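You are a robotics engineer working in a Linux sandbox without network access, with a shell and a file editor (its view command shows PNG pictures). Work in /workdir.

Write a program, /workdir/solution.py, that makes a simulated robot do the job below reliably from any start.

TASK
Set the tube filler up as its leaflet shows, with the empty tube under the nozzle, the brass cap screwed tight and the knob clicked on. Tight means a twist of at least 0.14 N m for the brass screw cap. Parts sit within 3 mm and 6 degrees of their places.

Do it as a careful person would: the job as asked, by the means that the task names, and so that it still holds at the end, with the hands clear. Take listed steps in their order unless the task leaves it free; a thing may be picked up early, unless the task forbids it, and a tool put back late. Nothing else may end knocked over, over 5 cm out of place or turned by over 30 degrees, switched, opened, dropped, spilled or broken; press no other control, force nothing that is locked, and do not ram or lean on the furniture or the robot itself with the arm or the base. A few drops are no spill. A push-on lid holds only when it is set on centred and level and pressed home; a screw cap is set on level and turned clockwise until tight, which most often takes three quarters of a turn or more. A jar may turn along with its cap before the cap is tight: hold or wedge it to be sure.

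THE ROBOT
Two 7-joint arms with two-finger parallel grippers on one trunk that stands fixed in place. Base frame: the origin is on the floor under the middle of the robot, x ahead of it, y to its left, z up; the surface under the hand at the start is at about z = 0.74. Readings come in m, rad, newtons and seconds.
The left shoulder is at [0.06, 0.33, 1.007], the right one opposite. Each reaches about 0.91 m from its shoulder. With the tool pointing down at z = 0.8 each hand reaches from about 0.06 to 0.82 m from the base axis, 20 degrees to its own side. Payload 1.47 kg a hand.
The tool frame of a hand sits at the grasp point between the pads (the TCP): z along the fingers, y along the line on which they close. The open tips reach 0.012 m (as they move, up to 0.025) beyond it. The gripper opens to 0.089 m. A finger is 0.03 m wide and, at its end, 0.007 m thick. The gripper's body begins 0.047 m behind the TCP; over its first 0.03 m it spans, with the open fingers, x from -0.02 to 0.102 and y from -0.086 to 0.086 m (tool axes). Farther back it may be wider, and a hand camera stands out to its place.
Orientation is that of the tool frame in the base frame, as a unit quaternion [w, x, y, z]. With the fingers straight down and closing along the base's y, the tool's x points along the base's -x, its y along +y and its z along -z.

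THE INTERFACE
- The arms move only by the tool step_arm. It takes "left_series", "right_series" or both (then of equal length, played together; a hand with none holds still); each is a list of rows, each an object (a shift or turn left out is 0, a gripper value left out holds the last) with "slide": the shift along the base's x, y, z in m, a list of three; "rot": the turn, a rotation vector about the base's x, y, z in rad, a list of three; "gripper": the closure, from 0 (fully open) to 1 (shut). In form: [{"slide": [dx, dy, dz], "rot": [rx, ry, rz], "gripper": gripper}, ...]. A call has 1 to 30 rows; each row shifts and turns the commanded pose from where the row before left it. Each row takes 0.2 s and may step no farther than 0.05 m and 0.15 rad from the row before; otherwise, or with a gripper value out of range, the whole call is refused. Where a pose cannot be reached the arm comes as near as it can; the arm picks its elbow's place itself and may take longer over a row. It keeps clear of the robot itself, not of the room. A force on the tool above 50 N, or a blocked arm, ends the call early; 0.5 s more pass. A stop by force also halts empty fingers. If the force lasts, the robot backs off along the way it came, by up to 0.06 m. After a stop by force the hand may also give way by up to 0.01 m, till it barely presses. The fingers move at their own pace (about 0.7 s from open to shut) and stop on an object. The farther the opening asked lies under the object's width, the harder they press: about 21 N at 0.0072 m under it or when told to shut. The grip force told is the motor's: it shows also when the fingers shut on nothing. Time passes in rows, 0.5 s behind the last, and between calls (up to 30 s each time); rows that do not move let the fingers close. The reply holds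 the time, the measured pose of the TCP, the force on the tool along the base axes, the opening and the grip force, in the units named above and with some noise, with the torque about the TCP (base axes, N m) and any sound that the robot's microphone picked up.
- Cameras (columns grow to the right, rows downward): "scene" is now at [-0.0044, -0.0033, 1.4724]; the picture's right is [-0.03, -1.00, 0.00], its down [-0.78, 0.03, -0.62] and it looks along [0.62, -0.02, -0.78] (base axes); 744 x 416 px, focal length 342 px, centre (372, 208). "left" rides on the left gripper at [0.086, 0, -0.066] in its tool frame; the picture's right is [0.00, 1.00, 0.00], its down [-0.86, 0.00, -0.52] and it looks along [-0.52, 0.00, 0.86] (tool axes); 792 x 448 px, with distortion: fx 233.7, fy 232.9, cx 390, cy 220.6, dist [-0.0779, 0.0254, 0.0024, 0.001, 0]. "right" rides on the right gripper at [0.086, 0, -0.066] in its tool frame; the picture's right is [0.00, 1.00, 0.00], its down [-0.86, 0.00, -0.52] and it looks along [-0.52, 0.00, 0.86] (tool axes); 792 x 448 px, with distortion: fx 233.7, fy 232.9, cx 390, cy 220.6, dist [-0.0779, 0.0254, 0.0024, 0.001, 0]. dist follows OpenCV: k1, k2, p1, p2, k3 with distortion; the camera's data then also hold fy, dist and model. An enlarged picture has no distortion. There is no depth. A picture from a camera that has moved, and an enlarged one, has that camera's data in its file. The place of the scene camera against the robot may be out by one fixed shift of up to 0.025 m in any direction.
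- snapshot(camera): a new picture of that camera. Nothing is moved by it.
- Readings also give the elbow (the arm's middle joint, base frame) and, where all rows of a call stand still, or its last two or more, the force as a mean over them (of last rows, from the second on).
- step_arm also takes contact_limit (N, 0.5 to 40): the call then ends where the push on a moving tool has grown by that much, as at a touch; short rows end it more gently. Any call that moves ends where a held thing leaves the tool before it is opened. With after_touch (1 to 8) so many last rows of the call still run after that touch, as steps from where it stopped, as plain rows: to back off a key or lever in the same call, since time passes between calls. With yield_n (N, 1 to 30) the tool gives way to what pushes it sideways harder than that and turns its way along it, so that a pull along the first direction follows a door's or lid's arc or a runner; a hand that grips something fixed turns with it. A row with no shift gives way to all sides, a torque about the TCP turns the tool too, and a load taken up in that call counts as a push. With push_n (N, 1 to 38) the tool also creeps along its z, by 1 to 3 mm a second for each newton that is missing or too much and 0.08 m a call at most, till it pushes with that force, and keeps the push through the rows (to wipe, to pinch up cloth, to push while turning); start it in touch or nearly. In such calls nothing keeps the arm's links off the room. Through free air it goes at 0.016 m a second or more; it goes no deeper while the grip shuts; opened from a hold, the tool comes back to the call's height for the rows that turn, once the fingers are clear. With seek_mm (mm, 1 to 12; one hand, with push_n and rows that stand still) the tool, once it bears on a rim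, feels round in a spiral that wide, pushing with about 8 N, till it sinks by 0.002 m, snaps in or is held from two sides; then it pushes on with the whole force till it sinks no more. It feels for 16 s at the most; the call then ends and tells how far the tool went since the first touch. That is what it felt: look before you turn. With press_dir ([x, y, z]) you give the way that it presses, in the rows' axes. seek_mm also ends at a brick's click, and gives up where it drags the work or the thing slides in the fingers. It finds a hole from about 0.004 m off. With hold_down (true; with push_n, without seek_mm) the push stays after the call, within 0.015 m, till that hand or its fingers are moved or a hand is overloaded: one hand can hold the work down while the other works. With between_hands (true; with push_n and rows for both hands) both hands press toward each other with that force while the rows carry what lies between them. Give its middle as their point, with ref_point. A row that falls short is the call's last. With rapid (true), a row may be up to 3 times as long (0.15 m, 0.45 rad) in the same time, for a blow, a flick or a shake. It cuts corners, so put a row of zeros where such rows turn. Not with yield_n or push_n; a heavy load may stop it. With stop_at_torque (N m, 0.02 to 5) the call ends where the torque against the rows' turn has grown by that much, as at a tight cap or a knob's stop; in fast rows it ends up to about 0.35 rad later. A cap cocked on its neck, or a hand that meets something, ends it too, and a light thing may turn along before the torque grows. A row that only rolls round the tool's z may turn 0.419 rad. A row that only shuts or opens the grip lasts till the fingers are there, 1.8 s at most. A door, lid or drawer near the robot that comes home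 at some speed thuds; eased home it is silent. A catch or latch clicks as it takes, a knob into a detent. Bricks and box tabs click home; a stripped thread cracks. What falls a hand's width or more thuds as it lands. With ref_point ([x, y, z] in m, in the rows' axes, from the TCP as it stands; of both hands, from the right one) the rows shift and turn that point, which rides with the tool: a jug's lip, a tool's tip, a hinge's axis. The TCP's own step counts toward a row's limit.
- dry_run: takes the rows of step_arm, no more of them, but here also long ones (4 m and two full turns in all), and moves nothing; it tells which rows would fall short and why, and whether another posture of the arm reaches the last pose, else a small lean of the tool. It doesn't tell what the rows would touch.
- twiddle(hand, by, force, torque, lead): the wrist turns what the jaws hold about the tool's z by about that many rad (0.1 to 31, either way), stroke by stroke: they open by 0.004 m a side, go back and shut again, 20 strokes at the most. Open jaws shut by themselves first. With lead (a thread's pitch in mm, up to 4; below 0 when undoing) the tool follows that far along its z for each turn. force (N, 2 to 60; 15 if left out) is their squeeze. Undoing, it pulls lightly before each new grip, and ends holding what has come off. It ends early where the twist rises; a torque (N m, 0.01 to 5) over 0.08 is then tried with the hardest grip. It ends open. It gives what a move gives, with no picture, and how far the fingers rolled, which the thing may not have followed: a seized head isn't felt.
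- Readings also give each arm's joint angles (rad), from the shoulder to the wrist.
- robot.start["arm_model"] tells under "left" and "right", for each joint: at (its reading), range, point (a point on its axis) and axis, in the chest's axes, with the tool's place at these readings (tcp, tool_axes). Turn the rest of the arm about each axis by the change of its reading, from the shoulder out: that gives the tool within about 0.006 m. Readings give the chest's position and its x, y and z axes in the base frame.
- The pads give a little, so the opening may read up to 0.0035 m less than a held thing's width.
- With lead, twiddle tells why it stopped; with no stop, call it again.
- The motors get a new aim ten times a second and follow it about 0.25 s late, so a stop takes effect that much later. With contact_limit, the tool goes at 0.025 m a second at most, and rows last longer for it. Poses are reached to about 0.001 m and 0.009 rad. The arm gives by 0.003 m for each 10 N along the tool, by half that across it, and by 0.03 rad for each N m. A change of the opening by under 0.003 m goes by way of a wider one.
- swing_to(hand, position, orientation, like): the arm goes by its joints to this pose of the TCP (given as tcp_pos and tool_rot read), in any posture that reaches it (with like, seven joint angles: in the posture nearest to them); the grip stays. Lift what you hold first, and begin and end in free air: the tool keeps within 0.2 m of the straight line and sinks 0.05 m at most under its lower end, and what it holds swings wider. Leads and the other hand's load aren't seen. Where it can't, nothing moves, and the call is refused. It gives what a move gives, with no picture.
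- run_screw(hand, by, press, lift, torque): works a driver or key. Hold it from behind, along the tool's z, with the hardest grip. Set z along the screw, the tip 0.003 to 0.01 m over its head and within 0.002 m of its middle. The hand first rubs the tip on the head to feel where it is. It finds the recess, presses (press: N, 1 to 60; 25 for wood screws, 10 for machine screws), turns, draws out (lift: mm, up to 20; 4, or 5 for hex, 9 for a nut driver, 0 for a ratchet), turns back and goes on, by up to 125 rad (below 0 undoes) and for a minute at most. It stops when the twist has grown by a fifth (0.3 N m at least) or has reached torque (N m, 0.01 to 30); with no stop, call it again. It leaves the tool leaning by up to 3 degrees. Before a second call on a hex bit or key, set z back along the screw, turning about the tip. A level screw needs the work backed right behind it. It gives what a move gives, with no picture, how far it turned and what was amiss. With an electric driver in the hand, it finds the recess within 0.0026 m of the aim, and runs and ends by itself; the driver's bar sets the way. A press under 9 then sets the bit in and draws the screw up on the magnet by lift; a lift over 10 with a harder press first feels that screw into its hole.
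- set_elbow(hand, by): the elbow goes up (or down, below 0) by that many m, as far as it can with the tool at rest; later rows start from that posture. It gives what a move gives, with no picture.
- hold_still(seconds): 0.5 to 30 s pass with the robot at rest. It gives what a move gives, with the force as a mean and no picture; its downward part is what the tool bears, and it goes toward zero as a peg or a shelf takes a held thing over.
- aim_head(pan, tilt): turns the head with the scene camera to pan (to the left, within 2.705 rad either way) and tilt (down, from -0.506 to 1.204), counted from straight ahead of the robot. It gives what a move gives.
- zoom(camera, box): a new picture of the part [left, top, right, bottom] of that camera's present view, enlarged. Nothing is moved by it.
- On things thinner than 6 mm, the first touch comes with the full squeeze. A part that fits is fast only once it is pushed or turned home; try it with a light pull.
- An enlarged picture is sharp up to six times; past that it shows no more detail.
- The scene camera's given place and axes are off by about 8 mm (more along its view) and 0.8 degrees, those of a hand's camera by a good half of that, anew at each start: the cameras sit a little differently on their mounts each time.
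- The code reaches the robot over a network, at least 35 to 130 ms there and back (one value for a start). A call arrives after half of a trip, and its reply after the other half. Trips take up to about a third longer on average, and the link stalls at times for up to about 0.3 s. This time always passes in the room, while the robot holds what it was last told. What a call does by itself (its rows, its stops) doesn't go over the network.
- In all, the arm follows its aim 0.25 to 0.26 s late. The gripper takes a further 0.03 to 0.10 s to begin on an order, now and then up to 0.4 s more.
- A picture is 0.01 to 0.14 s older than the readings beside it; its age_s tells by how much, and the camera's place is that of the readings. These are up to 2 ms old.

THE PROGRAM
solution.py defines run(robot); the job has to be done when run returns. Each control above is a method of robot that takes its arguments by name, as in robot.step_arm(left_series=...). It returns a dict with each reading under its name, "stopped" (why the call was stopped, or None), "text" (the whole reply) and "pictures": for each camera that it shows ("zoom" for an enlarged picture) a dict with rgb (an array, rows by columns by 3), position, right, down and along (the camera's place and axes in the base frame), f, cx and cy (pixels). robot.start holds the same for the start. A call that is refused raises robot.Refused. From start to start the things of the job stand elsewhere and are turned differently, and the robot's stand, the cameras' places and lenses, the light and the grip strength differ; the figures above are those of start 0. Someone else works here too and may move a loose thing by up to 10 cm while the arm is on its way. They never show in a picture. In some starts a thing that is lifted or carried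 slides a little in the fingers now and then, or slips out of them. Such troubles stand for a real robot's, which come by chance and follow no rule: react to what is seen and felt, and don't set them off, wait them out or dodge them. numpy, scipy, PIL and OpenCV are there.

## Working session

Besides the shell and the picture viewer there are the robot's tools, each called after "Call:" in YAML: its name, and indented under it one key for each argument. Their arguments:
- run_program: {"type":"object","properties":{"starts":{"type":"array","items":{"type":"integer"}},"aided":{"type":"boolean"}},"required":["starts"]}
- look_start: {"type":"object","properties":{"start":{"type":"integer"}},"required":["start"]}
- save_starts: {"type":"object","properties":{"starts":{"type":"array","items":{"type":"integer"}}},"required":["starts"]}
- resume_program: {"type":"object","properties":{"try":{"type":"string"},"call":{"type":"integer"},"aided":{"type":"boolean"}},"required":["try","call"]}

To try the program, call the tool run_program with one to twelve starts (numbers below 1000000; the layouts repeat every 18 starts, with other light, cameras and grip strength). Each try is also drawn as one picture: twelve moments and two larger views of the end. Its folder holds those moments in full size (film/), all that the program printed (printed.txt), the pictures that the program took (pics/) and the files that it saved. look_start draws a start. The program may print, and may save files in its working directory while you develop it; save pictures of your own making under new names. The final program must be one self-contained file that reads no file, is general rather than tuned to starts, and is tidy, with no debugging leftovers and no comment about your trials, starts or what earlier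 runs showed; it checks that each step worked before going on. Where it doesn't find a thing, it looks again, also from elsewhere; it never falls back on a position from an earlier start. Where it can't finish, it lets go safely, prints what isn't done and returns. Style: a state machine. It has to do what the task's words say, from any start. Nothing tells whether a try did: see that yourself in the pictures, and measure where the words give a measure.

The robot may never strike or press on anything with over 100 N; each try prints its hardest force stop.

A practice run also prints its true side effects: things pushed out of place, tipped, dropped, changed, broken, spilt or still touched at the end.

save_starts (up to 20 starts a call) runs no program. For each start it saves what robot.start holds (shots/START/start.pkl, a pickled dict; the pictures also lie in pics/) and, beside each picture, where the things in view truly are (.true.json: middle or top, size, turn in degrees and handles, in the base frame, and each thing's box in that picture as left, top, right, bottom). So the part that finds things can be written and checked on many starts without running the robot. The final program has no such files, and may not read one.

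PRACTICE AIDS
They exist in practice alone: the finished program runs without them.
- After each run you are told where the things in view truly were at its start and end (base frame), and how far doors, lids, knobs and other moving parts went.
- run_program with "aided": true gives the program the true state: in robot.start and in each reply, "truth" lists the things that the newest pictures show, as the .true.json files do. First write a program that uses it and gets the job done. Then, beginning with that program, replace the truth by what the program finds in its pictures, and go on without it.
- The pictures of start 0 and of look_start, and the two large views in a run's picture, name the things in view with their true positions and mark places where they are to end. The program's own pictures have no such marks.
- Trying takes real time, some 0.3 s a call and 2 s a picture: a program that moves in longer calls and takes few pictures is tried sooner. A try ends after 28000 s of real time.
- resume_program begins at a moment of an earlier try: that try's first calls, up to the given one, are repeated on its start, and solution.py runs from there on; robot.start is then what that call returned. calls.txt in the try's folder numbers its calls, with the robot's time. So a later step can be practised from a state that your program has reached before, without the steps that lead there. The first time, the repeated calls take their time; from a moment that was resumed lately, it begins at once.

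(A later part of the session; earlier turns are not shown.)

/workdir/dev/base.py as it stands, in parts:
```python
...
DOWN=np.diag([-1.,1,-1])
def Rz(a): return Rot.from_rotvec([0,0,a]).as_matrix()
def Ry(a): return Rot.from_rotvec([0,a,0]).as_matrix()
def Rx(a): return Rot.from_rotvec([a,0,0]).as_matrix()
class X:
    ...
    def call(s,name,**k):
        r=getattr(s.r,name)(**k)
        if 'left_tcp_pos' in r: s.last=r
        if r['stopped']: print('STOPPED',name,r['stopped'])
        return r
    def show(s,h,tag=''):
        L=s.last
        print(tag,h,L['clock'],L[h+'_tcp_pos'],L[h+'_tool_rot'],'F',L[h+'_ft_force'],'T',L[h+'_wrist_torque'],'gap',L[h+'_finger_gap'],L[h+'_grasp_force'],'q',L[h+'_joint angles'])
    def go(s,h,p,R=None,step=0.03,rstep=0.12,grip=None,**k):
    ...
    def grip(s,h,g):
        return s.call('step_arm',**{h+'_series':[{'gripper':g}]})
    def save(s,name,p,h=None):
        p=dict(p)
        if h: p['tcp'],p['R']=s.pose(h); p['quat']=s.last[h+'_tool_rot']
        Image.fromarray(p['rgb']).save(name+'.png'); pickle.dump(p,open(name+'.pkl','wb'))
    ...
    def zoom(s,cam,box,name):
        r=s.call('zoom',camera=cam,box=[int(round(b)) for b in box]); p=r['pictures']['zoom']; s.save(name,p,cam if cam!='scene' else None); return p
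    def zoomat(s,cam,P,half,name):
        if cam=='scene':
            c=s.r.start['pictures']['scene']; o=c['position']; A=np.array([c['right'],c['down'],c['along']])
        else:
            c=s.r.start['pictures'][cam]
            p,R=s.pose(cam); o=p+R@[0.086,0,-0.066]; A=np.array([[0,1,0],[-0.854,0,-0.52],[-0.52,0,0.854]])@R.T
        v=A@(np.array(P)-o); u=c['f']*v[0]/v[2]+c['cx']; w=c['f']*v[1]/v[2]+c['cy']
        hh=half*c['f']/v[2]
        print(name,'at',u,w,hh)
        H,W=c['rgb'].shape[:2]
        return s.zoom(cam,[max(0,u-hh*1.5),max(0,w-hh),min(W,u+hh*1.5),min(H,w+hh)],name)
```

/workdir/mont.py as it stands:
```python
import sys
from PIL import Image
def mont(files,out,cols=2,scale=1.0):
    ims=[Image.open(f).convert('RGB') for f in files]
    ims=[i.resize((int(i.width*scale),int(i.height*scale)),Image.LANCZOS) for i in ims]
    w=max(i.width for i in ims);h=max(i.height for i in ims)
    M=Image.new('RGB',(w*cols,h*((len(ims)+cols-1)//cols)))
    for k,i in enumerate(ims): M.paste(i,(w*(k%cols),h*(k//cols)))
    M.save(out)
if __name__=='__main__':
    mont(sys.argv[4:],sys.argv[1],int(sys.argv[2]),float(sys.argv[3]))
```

View /tmp/a.png

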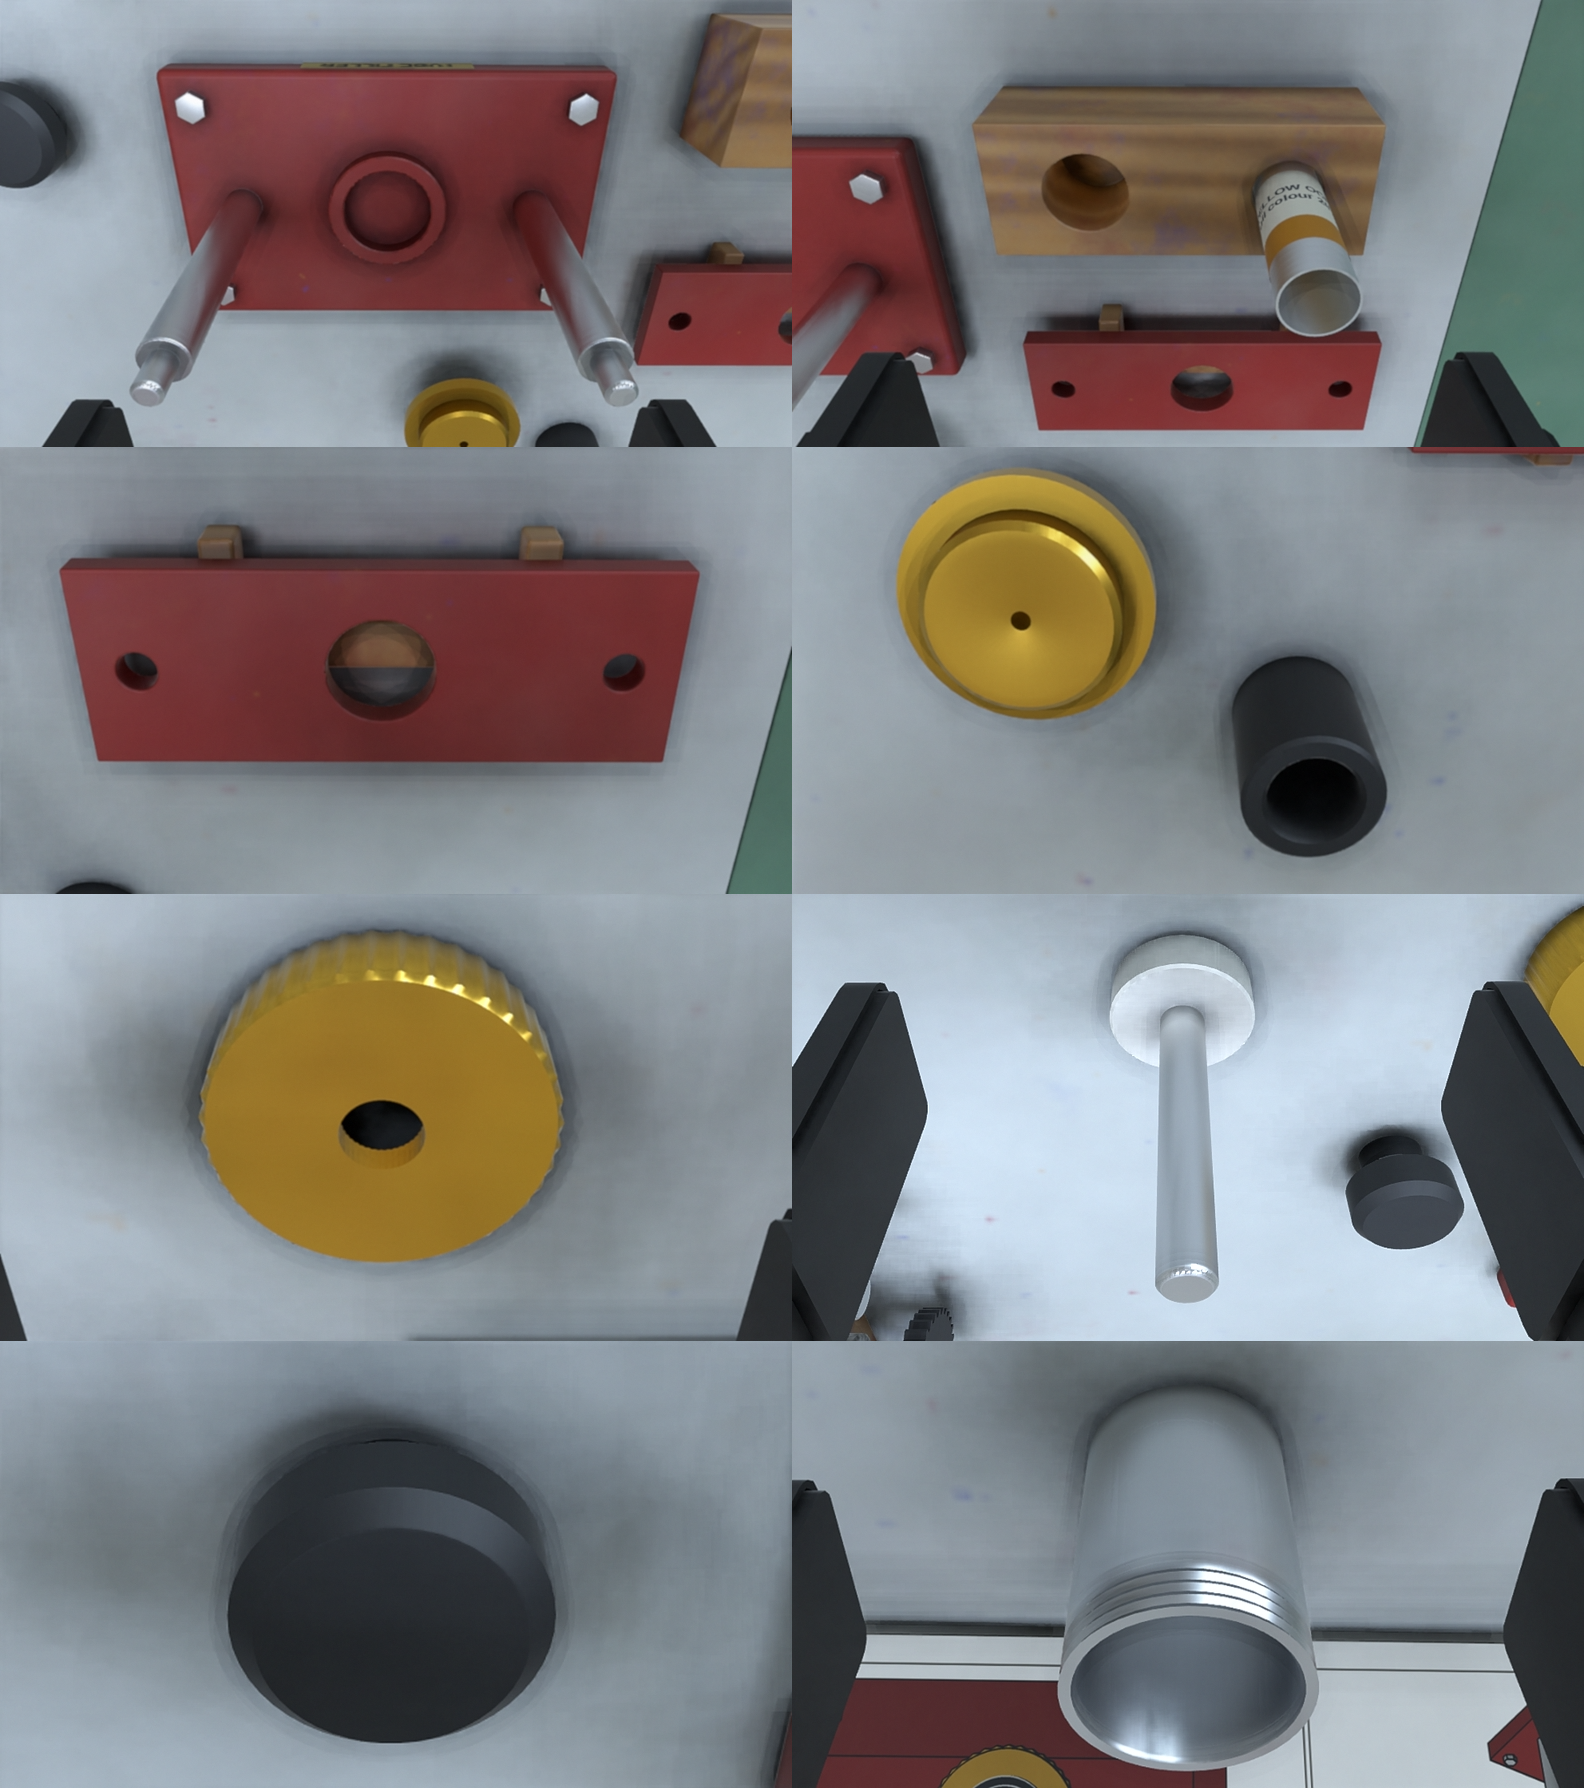

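View /tmp/b.png

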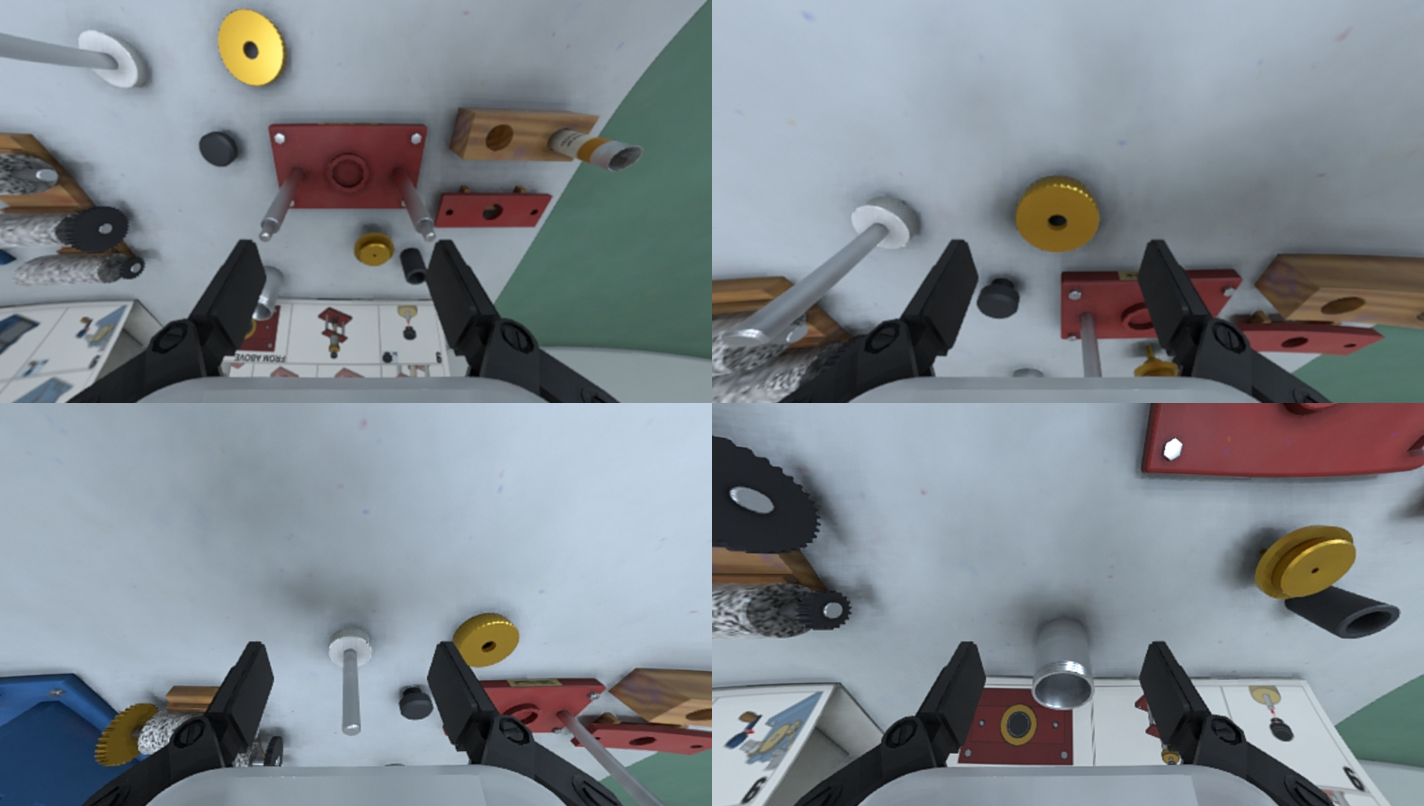

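```bash
cd /workdir; cat > dev/e2.py <<'E'
def run(robot):
    x=X(robot)
    x.go('right',[0.30,-0.45,1.05])
    B=np.array([0.529,0.05,0.78])
    for h,sg in (('left',1),('right',-1)):
        k=0
        for yaw,tilt,roll,z in ((0,0,0,.90),(0,0.35,0,0.93),(0.8,0,0,.91),(1.57,0,0,.91),(1.57,0,0.35,.93),(2.3,0,0,.91),(3.1,0,0,.90),(3.1,-0.3,0,.93),(0.4,0,0,0.98)):
            R=Rz(sg*yaw)@Ry(tilt)@Rx(roll*sg)@DOWN
            a=R@[-0.52,0,0.854]
            cam=B-a*(z+0.066-B[2])/0.854
            p=cam-R@[0.086,0,-0.066]
            if k==8: x.go(h,p,Rz(sg*1.5)@DOWN)
            x.go(h,p,R); x.call('hold_still',seconds=0.5); x.show(h,str(k)+str(p.round(4)))
            x.zoom(h,[225,127,555,314],f'cal_{h}_{k}'); k+=1
        x.go(h,[0.30,0.45*sg,1.05],DOWN)
    # gripper from the side
    h='left'
    x.go(h,[0.38,0.1,1.1],DOWN)
    x.go(h,[0.38,0.03,1.17],Rx(-np.pi/2)@DOWN); x.show(h)
    P=np.array([0.38,0.03,1.17])
    for j,ang in enumerate((0.67,0.67+np.pi/2)):
        R=Ry(ang)@Rx(-np.pi/2)@DOWN
        x.go(h,P,R); x.show(h)
        for g in ((0,0.25,0.5,0.75,1.0,0) if j==0 else (0,)):
            x.grip(h,g); x.show(h,str(g))
            x.zoomat('scene',P+[0,0.07,0],0.11,f'grip{j}_{g}')
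E
cat dev/base.py dev/e2.py > solution.py
```

```text
(no output)
```

Call:
run_program:
  starts: [0]

```text
start 0: the program ran to its end; ended at 97 s after 77 calls; force stops 0; side effects: none; picture: runs/005_start0/film.png
truly, at the start (base frame, m): tube socket middle [0.676, 0.144, 0.761], turned -179.0 degrees; empty paint tube middle [0.489, 0.252, 0.785], turned -90.0 degrees; yoke middle [0.584, 0.228, 0.756], turned -90.0 degrees; brass nozzle middle [0.636, 0.084, 0.76], turned 84.0 degrees; steel barrel middle [0.725, -0.079, 0.771], turned 121.0 degrees; piston middle [0.428, -0.157, 0.781], turned 27.0 degrees; brass screw cap middle [0.42, -0.032, 0.747], turned 75.0 degrees; palm knob middle [0.506, -0.084, 0.752], turned -19.0 degrees; brass-gear roll middle [0.527, -0.33, 0.774], turned -90.0 degrees; two-gear roll middle [0.599, -0.325, 0.774], turned -90.0 degrees
truly, at the end (base frame, m): tube socket middle [0.676, 0.144, 0.761], turned -179.0 degrees; empty paint tube middle [0.489, 0.252, 0.785], turned -90.0 degrees; yoke middle [0.584, 0.228, 0.756], turned -90.0 degrees; brass nozzle middle [0.636, 0.084, 0.76], turned 84.0 degrees; steel barrel middle [0.725, -0.079, 0.771], turned 121.0 degrees; piston middle [0.428, -0.157, 0.781], turned 27.0 degrees; brass screw cap middle [0.42, -0.032, 0.747], turned 75.0 degrees; palm knob middle [0.506, -0.084, 0.752], turned -19.0 degrees; brass-gear roll middle [0.527, -0.33, 0.774], turned -90.0 degrees; two-gear roll middle [0.599, -0.325, 0.774], turned -90.0 degrees
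12, 1.223, -0.852, 0.361, 0.878, 1.861, 0.419]
8[0.459  0.0796 0.98  ] right 72.3 [0.4599, 0.0783, 0.9816] [0.002, 0.201, 0.98, 0.0] F [-0.3, -0.4, 0.8] T [0.06, -0.01, 0.0] gap 0.0885 0.1 q [1.388, 0.424, -0.737, 1.559, 0.291, 1.271, -2.128]
 left 83.5 [0.3798, 0.0314, 1.1704] [-0.002, -0.005, -0.707, 0.707] F [-0.4, 0.2, 0.4] T [-0.01, 0.02, 0.02] gap 0.0889 0.1 q [2.032, -1.874, -1.199, 2.543, -1.07, 0.487, -1.909]
 left 85.3 [0.381, 0.0291, 1.1697] [0.233, 0.236, -0.667, 0.668] F [0.5, 0.9, 0.0] T [0.01, 0.04, -0.04] gap 0.0889 0.0 q [1.937, -1.646, -1.22, 2.59, -0.714, 0.293, -1.47]
0 left 86.0 [0.3808, 0.029, 1.17] [0.234, 0.236, -0.667, 0.667] F [0.3, 0.3, 0.4] T [0.01, -0.06, -0.02] gap 0.0889 0.1 q [1.937, -1.644, -1.218, 2.59, -0.712, 0.293, -1.468]
grip0_0 at 288.2596560012809 128.79537116042394 79.33001353187286
0.25 left 87.2 [0.3808, 0.0291, 1.1701] [0.234, 0.236, -0.667, 0.667] F [-0.2, 1.0, -0.7] T [-0.01, -0.04, -0.01] gap 0.067 0.1 q [1.937, -1.644, -1.218, 2.59, -0.712, 0.293, -1.468]
grip0_0.25 at 288.2596560012809 128.79537116042394 79.33001353187286
0.5 left 88.3 [0.3808, 0.0291, 1.1701] [0.234, 0.236, -0.667, 0.667] F [0.4, 0.4, -0.1] T [0.02, -0.01, 0.02] gap 0.0447 0.1 q [1.937, -1.644, -1.218, 2.59, -0.712, 0.293, -1.468]
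grip0_0.5 at 288.2596560012809 128.79537116042394 79.33001353187286
0.75 left 89.5 [0.3808, 0.0291, 1.1701] [0.234, 0.236, -0.667, 0.667] F [0.6, -0.9, 0.3] T [0.0, -0.01, 0.03] gap 0.0221 0.2 q [1.937, -1.644, -1.218, 2.59, -0.712, 0.293, -1.468]
grip0_0.75 at 288.2596560012809 128.79537116042394 79.33001353187286
1.0 left 90.8 [0.3808, 0.0291, 1.1701] [0.234, 0.236, -0.667, 0.667] F [-0.2, -0.5, 0.1] T [0.0, -0.02, 0.01] gap 0.0 16.6 q [1.937, -1.644, -1.218, 2.59, -0.712, 0.293, -1.468]
grip0_1.0 at 288.2596560012809 128.79537116042394 79.33001353187286
0 left 92.4 [0.3808, 0.0291, 1.1701] [0.234, 0.236, -0.667, 0.667] F [-0.3, -1.0, 0.0] T [-0.02, -0.03, 0.03] gap 0.0889 0.0 q [1.937, -1.644, -1.218, 2.59, -0.712, 0.293, -1.468]
grip0_0 at 288.2596560012809 128.79537116042394 79.33001353187286
 left 95.9 [0.3792, 0.0308, 1.1694] [0.636, 0.638, -0.307, 0.308] F [-0.1, -0.1, -0.1] T [0.01, -0.01, -0.02] gap 0.0889 0.1 q [1.829, -1.442, -1.117, 2.639, -0.012, 0.211, -0.417]
0 left 96.7 [0.379, 0.0308, 1.1695] [0.636, 0.637, -0.308, 0.308] F [0.7, 0.0, 0.3] T [0.01, 0.02, 0.01] gap 0.0889 0.1 q [1.829, -1.442, -1.117, 2.641, -0.014, 0.211, -0.417]
grip1_0 at 288.2596560012809 128.79537116042394 79.33001353187286
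```

```bash
cd /workdir/runs/005_start0; head -18 printed.txt | sed 's/F \[.*q/q/' ; python3 ../../mont.py /tmp/a.png 2 1 grip0_0.png grip0_0.5.png grip0_1.0.png grip1_0.png;  python3 ../../mont.py /tmp/b.png 3 0.5 cal_left_?.png
```

```text
0[0.5017 0.05   0.9   ] left 6.3 [0.5018, 0.0505, 0.8995] [0.001, -0.001, 1.0, 0.0] q [2.712, -0.499, -2.007, 1.915, -0.522, 1.063, -2.215]
1[0.5377 0.05   0.9365] left 8.9 [0.5377, 0.0502, 0.9361] [-0.175, 0.001, 0.985, 0.002] q [2.983, -0.829, -2.119, 1.271, -0.44, 1.649, -2.342]
2[0.5058 0.0261 0.91  ] left 12.4 [0.5056, 0.0257, 0.9096] [-0.001, -0.388, 0.922, -0.003] q [2.824, -0.513, -2.07, 1.831, -0.501, 1.098, -1.407]
3[0.529  0.0167 0.91  ] left 15.6 [0.5284, 0.0166, 0.9111] [0.0, -0.707, 0.708, 0.001] q [2.889, -0.613, -2.086, 1.703, -0.576, 1.173, -0.611]
4[0.5804 0.0044 0.9209] left 18.1 [0.569, 0.0078, 0.9179] [0.096, 0.701, -0.7, -0.097] q [3.061, -1.127, -1.808, 1.054, -0.852, 1.761, -0.621]
5[0.5512 0.0251 0.91  ] left 21.3 [0.5509, 0.0243, 0.91] [-0.001, 0.913, -0.408, -0.001] q [2.773, -0.908, -1.801, 1.602, -0.901, 1.374, 0.244]
6[0.5562 0.0489 0.9   ] left 24.6 [0.5568, 0.0496, 0.9006] [-0.002, 1.0, -0.024, -0.001] q [2.735, -0.81, -1.897, 1.663, -0.801, 1.276, 0.956]
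7[0.6167 0.0463 0.9098] left 27.2 [0.6082, 0.0462, 0.9084] [-0.003, 0.992, -0.019, -0.127] q [3.065, -1.171, -1.819, 0.932, -0.925, 1.803, 0.803]
8[0.459  0.0204 0.98  ] left 34.4 [0.4586, 0.0199, 0.9808] [-0.002, -0.199, 0.98, 0.001] q [2.683, -1.236, -1.246, 1.768, -1.166, 1.805, -1.328]
0[0.5017 0.05   0.9   ] right 43.8 [0.5009, 0.049, 0.8999] [0.0, 0.0, 1.0, 0.0] q [1.246, 0.518, -0.658, 1.655, 0.349, 1.089, -2.655]
1[0.5377 0.05   0.9365] right 46.4 [0.5378, 0.0502, 0.9368] [-0.175, -0.002, 0.985, 0.0] q [0.799, 0.911, -0.485, 0.815, 0.534, 1.799, -2.683]
2[0.5058 0.0739 0.91  ] right 49.9 [0.5062, 0.074, 0.91] [0.001, 0.392, 0.92, -0.001] q [1.335, 0.641, -0.805, 1.517, 0.478, 1.192, -1.885]
3[0.529  0.0833 0.91  ] right 53.2 [0.5291, 0.0832, 0.9094] [0.002, 0.705, 0.709, 0.001] q [1.325, 0.77, -0.897, 1.379, 0.602, 1.274, -1.18]
4[0.5804 0.0956 0.9209] right 55.9 [0.5626, 0.0911, 0.917] [-0.082, 0.702, 0.702, -0.082] q [0.81, 1.126, -0.675, 0.508, 0.716, 1.81, -1.052]
5[0.5512 0.0749 0.91  ] right 59.3 [0.5525, 0.0755, 0.9102] [-0.001, 0.912, 0.409, -0.001] q [1.285, 0.859, -0.972, 1.283, 0.698, 1.347, -0.508]
6[0.5562 0.0511 0.9   ] right 62.5 [0.555, 0.0505, 0.8995] [0.003, 1.0, 0.019, 0.001] q [1.365, 0.915, -1.129, 1.375, 0.819, 1.356, 0.19]
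7[0.6167 0.0537 0.9098] right 65.2 [0.5986, 0.0529, 0.9069] [0.001, 0.994, 0.019, -0.104] q [0.712, 1.223, -0.852, 0.361, 0.878, 1.861, 0.419]
8[0.459  0.0796 0.98  ] right 72.3 [0.4599, 0.0783, 0.9816] [0.002, 0.201, 0.98, 0.0] q [1.388, 0.424, -0.737, 1.559, 0.291, 1.271, -2.128]
```

View /tmp/a.png

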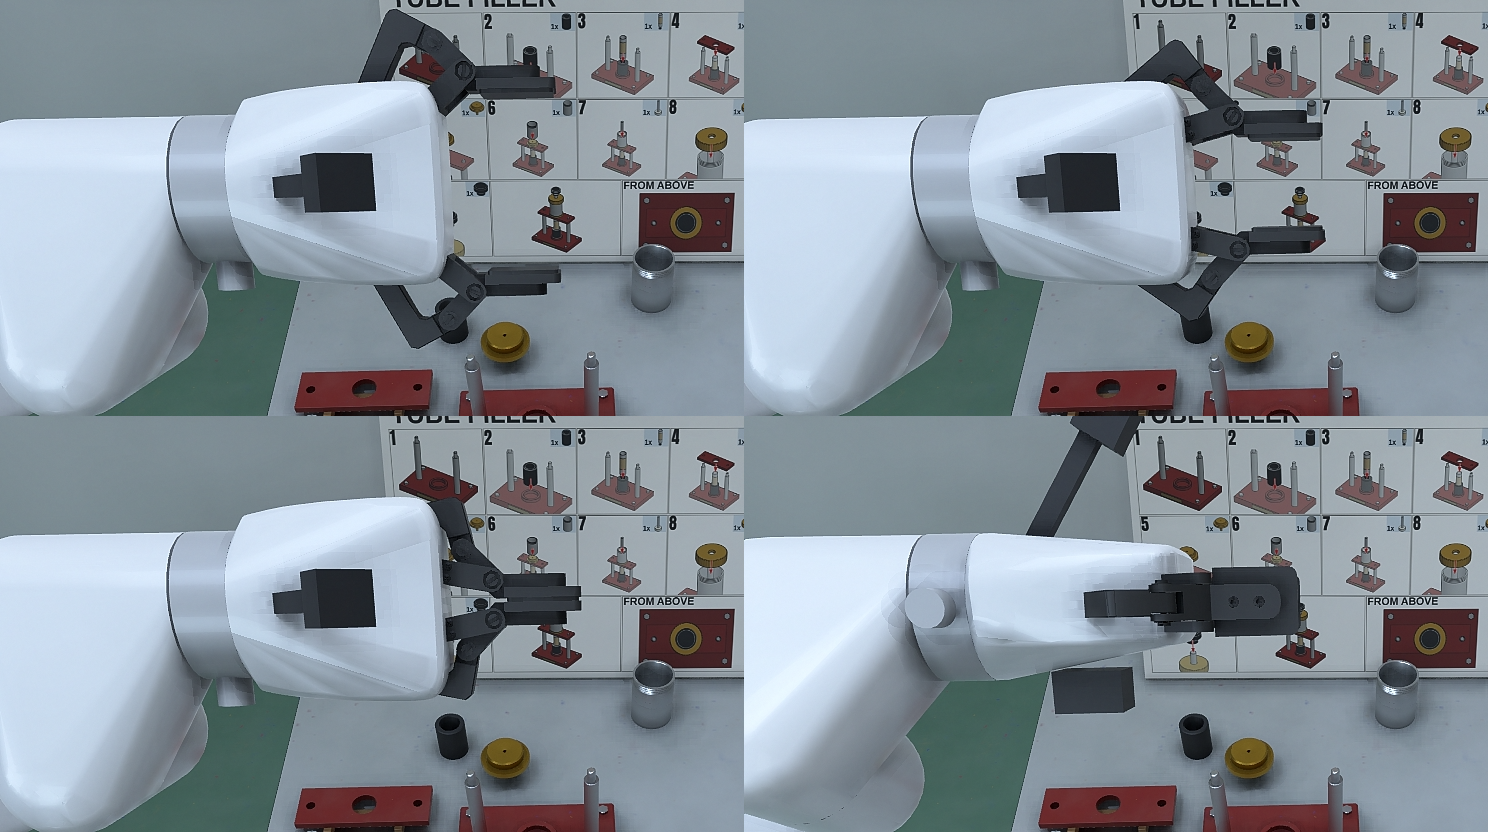

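View /tmp/b.png

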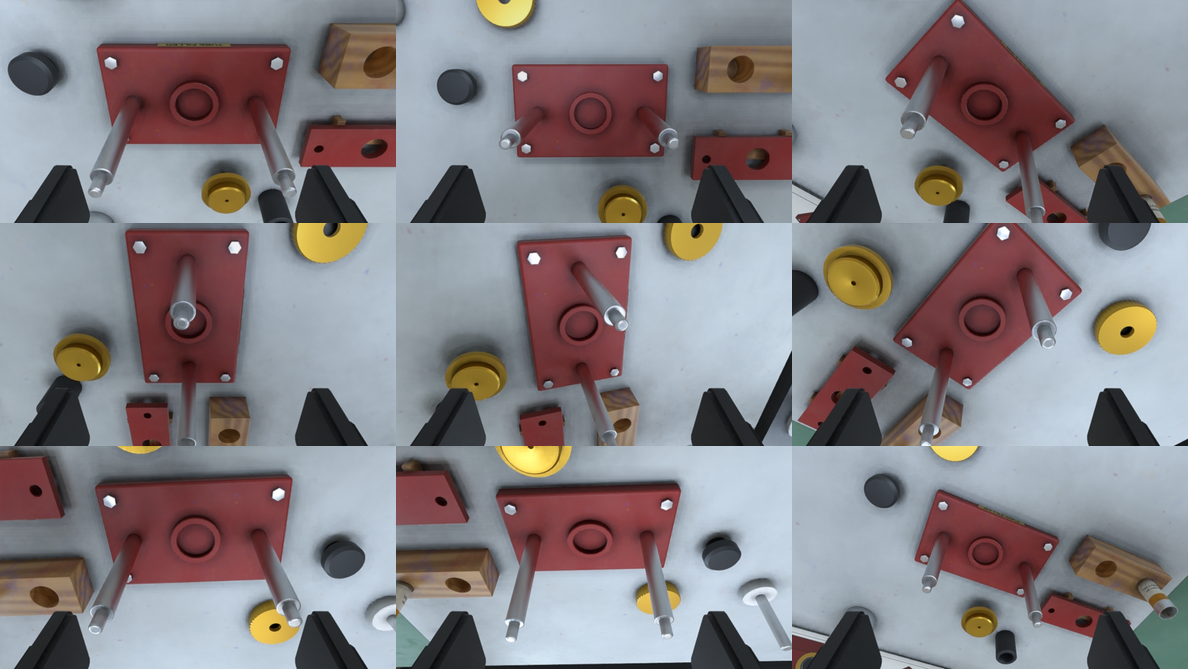

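```bash
cd /workdir; cat > dev/vis.py <<'E'
import cv2
import numpy as np
from scipy.spatial.transform import Rotation
MM = 1e-3
def turn(v): return Rotation.from_rotvec(v).as_matrix()
def unit(v):
    v = np.asarray(v, float)
    return v / (np.linalg.norm(v, axis=-1, keepdims=True) + 1e-12)

class Lathe:
    """A turned solid: outline (r, z) from the foot up, and further circles on its faces, in mm."""
    def __init__(self, outline, marks=(), at=(0, 0), skip=()):
        self.r, self.z = np.array(outline, float).T * MM
        self.circles = np.array([c for i, c in enumerate(outline) if i not in skip] + list(marks), float) * MM
        self.at = np.array([at[0], at[1], 0]) * MM
    def inside(self, p, grow):
        p = p - self.at
        z = self.z + np.arange(len(self.z)) * 1e-9
        above, below = (np.interp(p[..., 2] + s * grow, z, self.r, left=-1, right=-1) for s in (1, -1))
        radius = np.minimum(above, below) if grow < 0 else np.maximum(above, below)
        return np.hypot(p[..., 0], p[..., 1]) < radius + grow
    def edges(self, eye, n):
        eye = eye - self.at
        a = np.arange(n) * 2 * np.pi / n
        ring = np.c_[np.cos(a), np.sin(a), 0 * a]
        points = [r * ring + [0, 0, z] for r, z in self.circles]
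        tangents = [np.c_[-ring[:, 1], ring[:, 0], 0 * a]] * len(points)
        valid = [np.ones(n, bool)] * len(points)
        for r0, z0, r1, z1 in zip(self.r, self.z, self.r[1:], self.z[1:]):
            if z1 - z0 < 2.5 * MM:
                continue
            c = (r0 + (r1 - r0) / (z1 - z0) * (eye[2] - z0)) / max(np.hypot(eye[0], eye[1]), 1e-6)
            t = (np.arange(n // 4) + 0.5)[:, None] / (n // 4)
            for s in (1, -1):
                b = np.arctan2(eye[1], eye[0]) + s * np.arccos(np.clip(c, -1, 1))
                p0, p1 = (np.array([r * np.cos(b), r * np.sin(b), z]) for r, z in ((r0, z0), (r1, z1)))
                points.append(p0 + t * (p1 - p0))
                tangents.append(np.tile(unit(p1 - p0), (len(t), 1)))
                valid.append(np.full(len(t), abs(c) < 1))
        return np.vstack(points) + self.at, np.vstack(tangents), np.concatenate(valid)

class Block:
    """A box between two corners, with circles (x, y, r, z) on its faces, in mm."""
    def __init__(self, low, high, marks=(), bottom=True):
        self.low, self.high = np.array(low) * MM, np.array(high) * MM
        self.marks = np.array(marks, float).reshape(-1, 4) * MM
        self.bottom = bottom
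    def inside(self, p, grow):
        return np.all((p > self.low - grow) & (p < self.high + grow), axis=-1)
    def edges(self, eye, n):
        points, tangents = [], []
        t = np.linspace(0.06, 0.94, n // 2)
        for z in (self.high[2], self.low[2]) if self.bottom else (self.high[2],):
            for i in (0, 1):
                for side in (self.low, self.high):
                    p = np.full((len(t), 3), z)
                    p[:, i] = self.low[i] + t * (self.high[i] - self.low[i])
                    p[:, 1 - i] = side[1 - i]
                    points.append(p)
                    tangents.append(np.tile(np.eye(3)[i], (len(t), 1)))
        a = np.arange(n // 2) * 4 * np.pi / n
        for x, y, r, z in self.marks:
            points.append(np.c_[x + r * np.cos(a), y + r * np.sin(a), z + 0 * a])
            tangents.append(np.c_[-np.sin(a), np.cos(a), 0 * a])
        points = np.vstack(points)
        return points, np.vstack(tangents), np.ones(len(points), bool)

def edges(solids, pose, eye, n):
    p, R = pose
    points, tangents, valid = (np.concatenate(x) for x in zip(*(s.edges((eye - p) @ R, n) for s in solids)))
    return points @ R.T + p, tangents @ R.T, valid

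def hidden(points, eye, solids, pose, grow):
    p, R = pose
    points, eye = (points - p) @ R, (eye - p) @ R
    steps = np.r_[np.arange(0.5, 12, 0.5), np.arange(12, 200, 2.0)] * MM
    rays = points[:, None] + unit(eye - points)[:, None] * steps[None, :, None]
    return np.any([s.inside(rays, grow).any(axis=1) for s in solids], axis=0)

class View:
    def __init__(self, pic, mount=None):
        self.pic = pic
        self.rgb = pic['rgb']
        self.given = np.array(pic['position'], float), Rotation.from_matrix(np.array([pic['right'], pic['down'], pic['along']]).T).as_matrix()
        self.f = np.array([pic['f'], pic.get('fy', pic['f'])])
        self.c = np.array([pic['cx'], pic['cy']]) - 0.5
        self.dist = pic.get('dist')
        self.remount(np.zeros(6) if mount is None else mount)
        self._grad = {}
    def remount(self, mount):
        p, R = self.given
        self.eye, self.R = p + R @ mount[:3], R @ turn(mount[3:6])
    def project(self, points):
        v = (np.asarray(points) - self.eye) @ self.R
        u = v[..., :2] / np.maximum(v[..., 2:], 1e-3)
        if self.dist is not None:
            k1, k2, p1, p2, k3 = self.dist
            x, y = u[..., 0], u[..., 1]
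            s = x * x + y * y
            k = 1 + s * (k1 + s * (k2 + s * k3))
            u = np.stack([x * k + 2 * p1 * x * y + p2 * (s + 2 * x * x), y * k + p1 * (s + 2 * y * y) + 2 * p2 * x * y], -1)
        return u * self.f + self.c
    def ray(self, uv):
        u = (np.asarray(uv, float) - self.c) / self.f
        return unit(np.r_[u, 1] @ self.R.T)
    def on_plane(self, uv, z):
        d = self.ray(uv)
        return self.eye + d * (z - self.eye[2]) / d[2]
    def shows(self, uv, margin=3):
        h, w = self.rgb.shape[:2]
        return (uv[..., 0] > margin) & (uv[..., 0] < w - 1 - margin) & (uv[..., 1] > margin) & (uv[..., 1] < h - 1 - margin)
    def gradient(self, sigma):
        if sigma not in self._grad:
            img = cv2.GaussianBlur(np.log(self.rgb.astype(np.float32) + 40), (0, 0), sigma)
            self._grad[sigma] = [cv2.Sobel(img, cv2.CV_32F, dx, 1 - dx, ksize=1, scale=0.5 * 2.5 * sigma) for dx in (1, 0)]
        return self._grad[sigma]
    def strength(self, uv, normal, sigma):
        m = uv.astype(np.float32)
        gx, gy = (cv2.remap(g, m[..., 0], m[..., 1], cv2.INTER_LINEAR) for g in self.gradient(sigma))
        return np.sqrt(((gx * normal[..., :1] + gy * normal[..., 1:]) ** 2).mean(-1))
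    def normals(self, points, tangents):
        uv = self.project(points)
        t = unit(self.project(points + tangents * 1e-4) - uv)
        return uv, np.stack([-t[..., 1], t[..., 0]], -1)
    def match(self, uv, normal, reach, sigma=1.0):
        s = np.arange(-np.ceil(reach) - 1, np.ceil(reach) + 1.1, 0.5)
        g = self.strength(uv[:, None] + normal[:, None] * s[None, :, None], normal[:, None], sigma)
        peak = (g[:, 1:-1] >= g[:, :-2]) & (g[:, 1:-1] > g[:, 2:])
        merit = peak * np.minimum(g[:, 1:-1], 0.25) * np.exp(-(s[1:-1] / reach) ** 2 * 1.5)
        k = merit.argmax(1) + 1
        i = np.arange(len(k))
        a, b, c = g[i, k - 1], g[i, k], g[i, k + 1]
        offset = s[k] + 0.25 * np.clip((a - c) / np.minimum(a - 2 * b + c, -1e-9), -1, 1)
        weight = np.clip((b - 0.02) / 0.1, 0, 1) * peak[i, k - 1]
        return uv + normal * offset[:, None], weight

def fit(build, x, scale, reaches, n=48, prior=None, verbose=False):
    """build(x) -> list of (view, solids, pose, blockers)."""
    x = np.array(x, float); scale = np.array(scale, float); x0 = x.copy()
    for reach in reaches:
        found = []
        for view, solids, pose, blockers in build(x):
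            P, T, ok = edges(solids, pose, view.eye, n)
            uv, normal = view.normals(P, T)
            ok = ok & view.shows(uv) & ~hidden(P, view.eye, solids, pose, -0.15 * MM)
            for s, q in blockers:
                ok &= ~hidden(P, view.eye, s, q, 1.0 * MM)
            if ok.any():
                target, weight = view.match(uv[ok], normal[ok], reach)
            else:
                target, weight = np.zeros((0, 2)), np.zeros(0)
            found.append((ok, normal[ok], target, weight))
        def residual(x):
            return np.concatenate([((view.project(edges(solids, pose, view.eye, n)[0][ok]) - target) * normal).sum(1)
                                   for (view, solids, pose, _), (ok, normal, target, _) in zip(build(x), found)])
        r = residual(x)
        J = np.stack([(residual(x + 1e-3 * scale * e) - r) / 1e-3 for e in np.eye(len(x))], 1)
        w0 = np.concatenate([f[3] for f in found])
        d = np.zeros(len(x))
        for _ in range(6):
            w = w0 / (1 + ((r + J @ d) / (0.4 * reach)) ** 2) ** 2
            H = J.T @ (J * w[:, None]) + np.eye(len(x))
            d = -np.linalg.solve(H, J.T @ (w * r) + (x - x0) / scale)
        x = x + d * scale
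        e = r + J @ d
        if verbose: print(reach, len(r), 'inl', np.mean((abs(e) < 1) & (w0 > 0.1)).round(3), 'med', np.median(abs(e[w0 > .3])).round(3))
    return x, np.mean((abs(e) < 1) & (w0 > 0.1)), np.sqrt(np.diag(np.linalg.inv(H))) * scale

def draw(items, n=96, up=1):
    out = {}
    for view, solids, pose, blockers in items:
        img = out.setdefault(id(view), cv2.resize(view.rgb, None, fx=up, fy=up, interpolation=cv2.INTER_CUBIC))
        P, T, ok = edges(solids, pose, view.eye, n)
        uv = view.project(P)
        ok = ok & view.shows(uv) & ~hidden(P, view.eye, solids, pose, -0.15 * MM)
        for s, q in blockers:
            ok &= ~hidden(P, view.eye, s, q, 1.0 * MM)
        for u in np.round((uv[ok] + 0.5) * up - 0.5).astype(int):
            img[u[1], u[0]] = (0, 255, 0)
    return list(out.values())
E
cat > /tmp/t.py <<'E'
import sys; sys.path.insert(0,'/workdir/dev')
from vis import *; import pickle
np.set_printoptions(precision=4,suppress=True,linewidth=160)
v=View(pickle.load(open('/workdir/runs/004_start0/base.pkl','rb')))
for n,uv,z in (('c1',(160,72),.752),('c2',(615,72),.752),('c3',(390,309),.752),('ringL',(329,208),.758),('ringR',(446,208),.758),('inL',(344,210),.758),('inR',(431,210),.758),('postfootL',(243,207),.752),('postfootR',(534,210),.752),('bolt',(190,108),.756),('bolt',(583,110),.756)):
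    print(n,v.on_plane(uv,z))
for z in (.83,.84,.85,.86):
  print(z,v.on_plane((149,394),z),v.on_plane((620,394),z),v.on_plane((163,360),z),v.on_plane((608,360),z),v.on_plane((135,360),z))
v=View(pickle.load(open('/workdir/runs/004_start0/yoke.pkl','rb')))
for uv in ((61,571-447),(699,573-447),(98,761-447),(663,761-447),(114,671-447),(158,671-447),(603,672-447),(645,672-447),(325,669-447),(436,669-447)):print(v.on_plane(uv,.76))
print(v.pic['f'],v.pic['cx'],v.pic['cy'])
E
python3 /tmp/t.py
```

```text
c1 [ 0.4843 -0.0311  0.752 ]
c2 [0.4841 0.1263 0.752 ]
c3 [0.5831 0.0482 0.752 ]
ringL [0.5328 0.0252 0.758 ]
ringR [0.5328 0.0696 0.758 ]
inL [0.5336 0.0309 0.758 ]
inR [0.5336 0.064  0.758 ]
postfootL [ 0.5351 -0.009   0.752 ]
postfootR [0.5363 0.1047 0.752 ]
bolt [ 0.4956 -0.0215  0.756 ]
bolt [0.4962 0.1162 0.756 ]
0.83 [ 0.5613 -0.0238  0.83  ] [0.5612 0.118  0.83  ] [ 0.5482 -0.017   0.83  ] [0.5481 0.112  0.83  ] [ 0.5482 -0.0251  0.83  ]
0.84 [ 0.5522 -0.0184  0.84  ] [0.5521 0.113  0.84  ] [ 0.5401 -0.012   0.84  ] [0.54   0.1074 0.84  ] [ 0.5401 -0.0195  0.84  ]
0.85 [ 0.5432 -0.0129  0.85  ] [0.5431 0.108  0.85  ] [ 0.5321 -0.0071  0.85  ] [0.532  0.1028 0.85  ] [ 0.5321 -0.014   0.85  ]
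0.86 [ 0.5341 -0.0075  0.86  ] [0.5341 0.1029 0.86  ] [ 0.524  -0.0022  0.86  ] [0.5239 0.0982 0.86  ] [ 0.524  -0.0085  0.86  ]
[0.5596 0.1577 0.76  ]
[0.5598 0.2937 0.76  ]
[0.6071 0.1572 0.76  ]
[0.607  0.2938 0.76  ]
[0.5831 0.1651 0.76  ]
[0.5831 0.1751 0.76  ]
[0.5832 0.2762 0.76  ]
[0.5832 0.2858 0.76  ]
[0.5825 0.213  0.76  ]
[0.5825 0.2382 0.76  ]
857.9 394.5 308.0
```

```bash
cd /workdir; cat > /tmp/t.py <<'E'
import sys; sys.path.insert(0,'/workdir/dev')
from vis import *; import pickle,time
from PIL import Image
np.set_printoptions(precision=3,suppress=True,linewidth=160)
V={h:[View(pickle.load(open(f'/workdir/runs/005_start0/cal_{h}_{k}.pkl','rb'))) for k in range(9)] for h in ('left','right')}
for h in V:
  for v in V[h][:9:2]:
    R=Rotation.from_quat(np.roll(v.pic['quat'],-1)).as_matrix()
    print(h,((v.given[0]-v.pic['tcp'])@R*1000), Rotation.from_matrix(R.T@v.given[1]).as_rotvec())
names='hx hy top ro ri rz py pr sh nr nz bx by br bz'.split()
g0=np.array([50,80,12,22.3,16.6,18,55.5,7,108,4,120,38,69,5,16.])
def base(g):
    hx,hy,top,ro,ri,rz,py,pr,sh,nr,nz,bx,by,br,bz=g
    return [Block((-hx,-hy,0),(hx,hy,top),bottom=False),Lathe([(ro,top),(ro,rz)],[(ri,rz)],skip=(0,))]+[Lathe([(pr,top),(pr,sh),(nr,sh),(nr,nz-1),(nr-1,nz)],at=(0,s*py),skip=(0,2,3)) for s in (1,-1)]
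fing=[Block((-16,s*44-12*(s<0),-60),(16,s*44+12*(s>0),14)) for s in (1,-1)]
def build(x):
    S=base(x[15:]); pose=(np.array([x[0],x[1],.74]),turn([0,0,x[2]])); out=[]
    for i,h in enumerate(V):
        for v in V[h]:
            v.remount(x[3+6*i:9+6*i]); out.append((v,S,pose,[(fing,(v.pic['tcp'],v.pic['R']))]))
    return out
x=np.r_[0.534,0.05,0,np.zeros(12),g0]
sc=np.r_[.01,.01,.05,[.005]*3,[.01]*3,[.005]*3,[.01]*3,np.ones(15)*1e-3]
t=time.time()
x,q,sd=fit(build,x,sc,[20,20,12,12,8,8,5,3],verbose=True)
sc[15:]=2
x,q,sd=fit(build,x,sc,[5,4,3,3,2,2,1.5],verbose=True)
print(time.time()-t,x[:3]*1000,'\n',x[3:9]*1000,'\n',x[9:15]*1000,dict(zip(names,x[15:].round(2).tolist())),sd[:15]*1000)
np.save('/workdir/dev/cal0.npy',x)
ims=draw(build(x))
Image.fromarray(np.vstack([np.hstack([ims[0],ims[3]]),np.hstack([ims[9+5],ims[9+7]])])).save('/tmp/a.png')
E
python3 /tmp/t.py
```

```text
left [ 85.966   0.372 -66.572] [-0.428 -0.427  1.529]
left [ 85.773  -0.275 -66.742] [-0.426 -0.428  1.528]
left [ 86.421  -0.38  -66.311] [-0.425 -0.428  1.529]
left [ 87.257  -0.355 -66.482] [-0.425 -0.424  1.528]
left [ 85.859   0.072 -66.298] [-0.427 -0.428  1.527]
right [ 87.   -0.5 -67.5] [-0.427 -0.427  1.528]
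right [ 86.24   -0.542 -67.326] [-0.427 -0.426  1.529]
right [ 86.     -0.769 -67.027] [-0.426 -0.425  1.53 ]
right [ 85.89    0.364 -67.237] [-0.424 -0.426  1.528]
right [ 86.635  -0.498 -67.44 ] [-0.427 -0.427  1.529]
20 7871 inl 0.298 med 1.829
20 7890 inl 0.342 med 1.617
12 7898 inl 0.403 med 1.35
12 7891 inl 0.411 med 1.29
8 7881 inl 0.455 med 1.109
8 7869 inl 0.463 med 1.1
5 7859 inl 0.494 med 1.007
3 7858 inl 0.547 med 0.873
5 7856 inl 0.594 med 0.783
4 7787 inl 0.613 med 0.747
3 7781 inl 0.628 med 0.703
3 7804 inl 0.63 med 0.68
2 7840 inl 0.639 med 0.596
2 7876 inl 0.643 med 0.58
1.5 7899 inl 0.645 med 0.573
6.576501369476318 [534.69   50.483   1.551] 
 [ 1.519  1.173  1.89   0.344  7.312 -1.787] 
 [-2.407 -0.254 -1.413  1.207 17.336 -2.565] {'hx': 49.81, 'hy': 79.76, 'top': 11.74, 'ro': 21.7, 'ri': 16.64, 'rz': 19.92, 'py': 55.06, 'pr': 7.0, 'sh': 107.99, 'nr': 3.9, 'nz': 120.08, 'bx': 38.0, 'by': 69.0, 'br': 5.0, 'bz': 16.0} [0.021 0.012 0.757 0.09  0.097 0.404 0.406 0.381 0.644 0.105 0.111 0.414 0.465 0.433 0.718]
```

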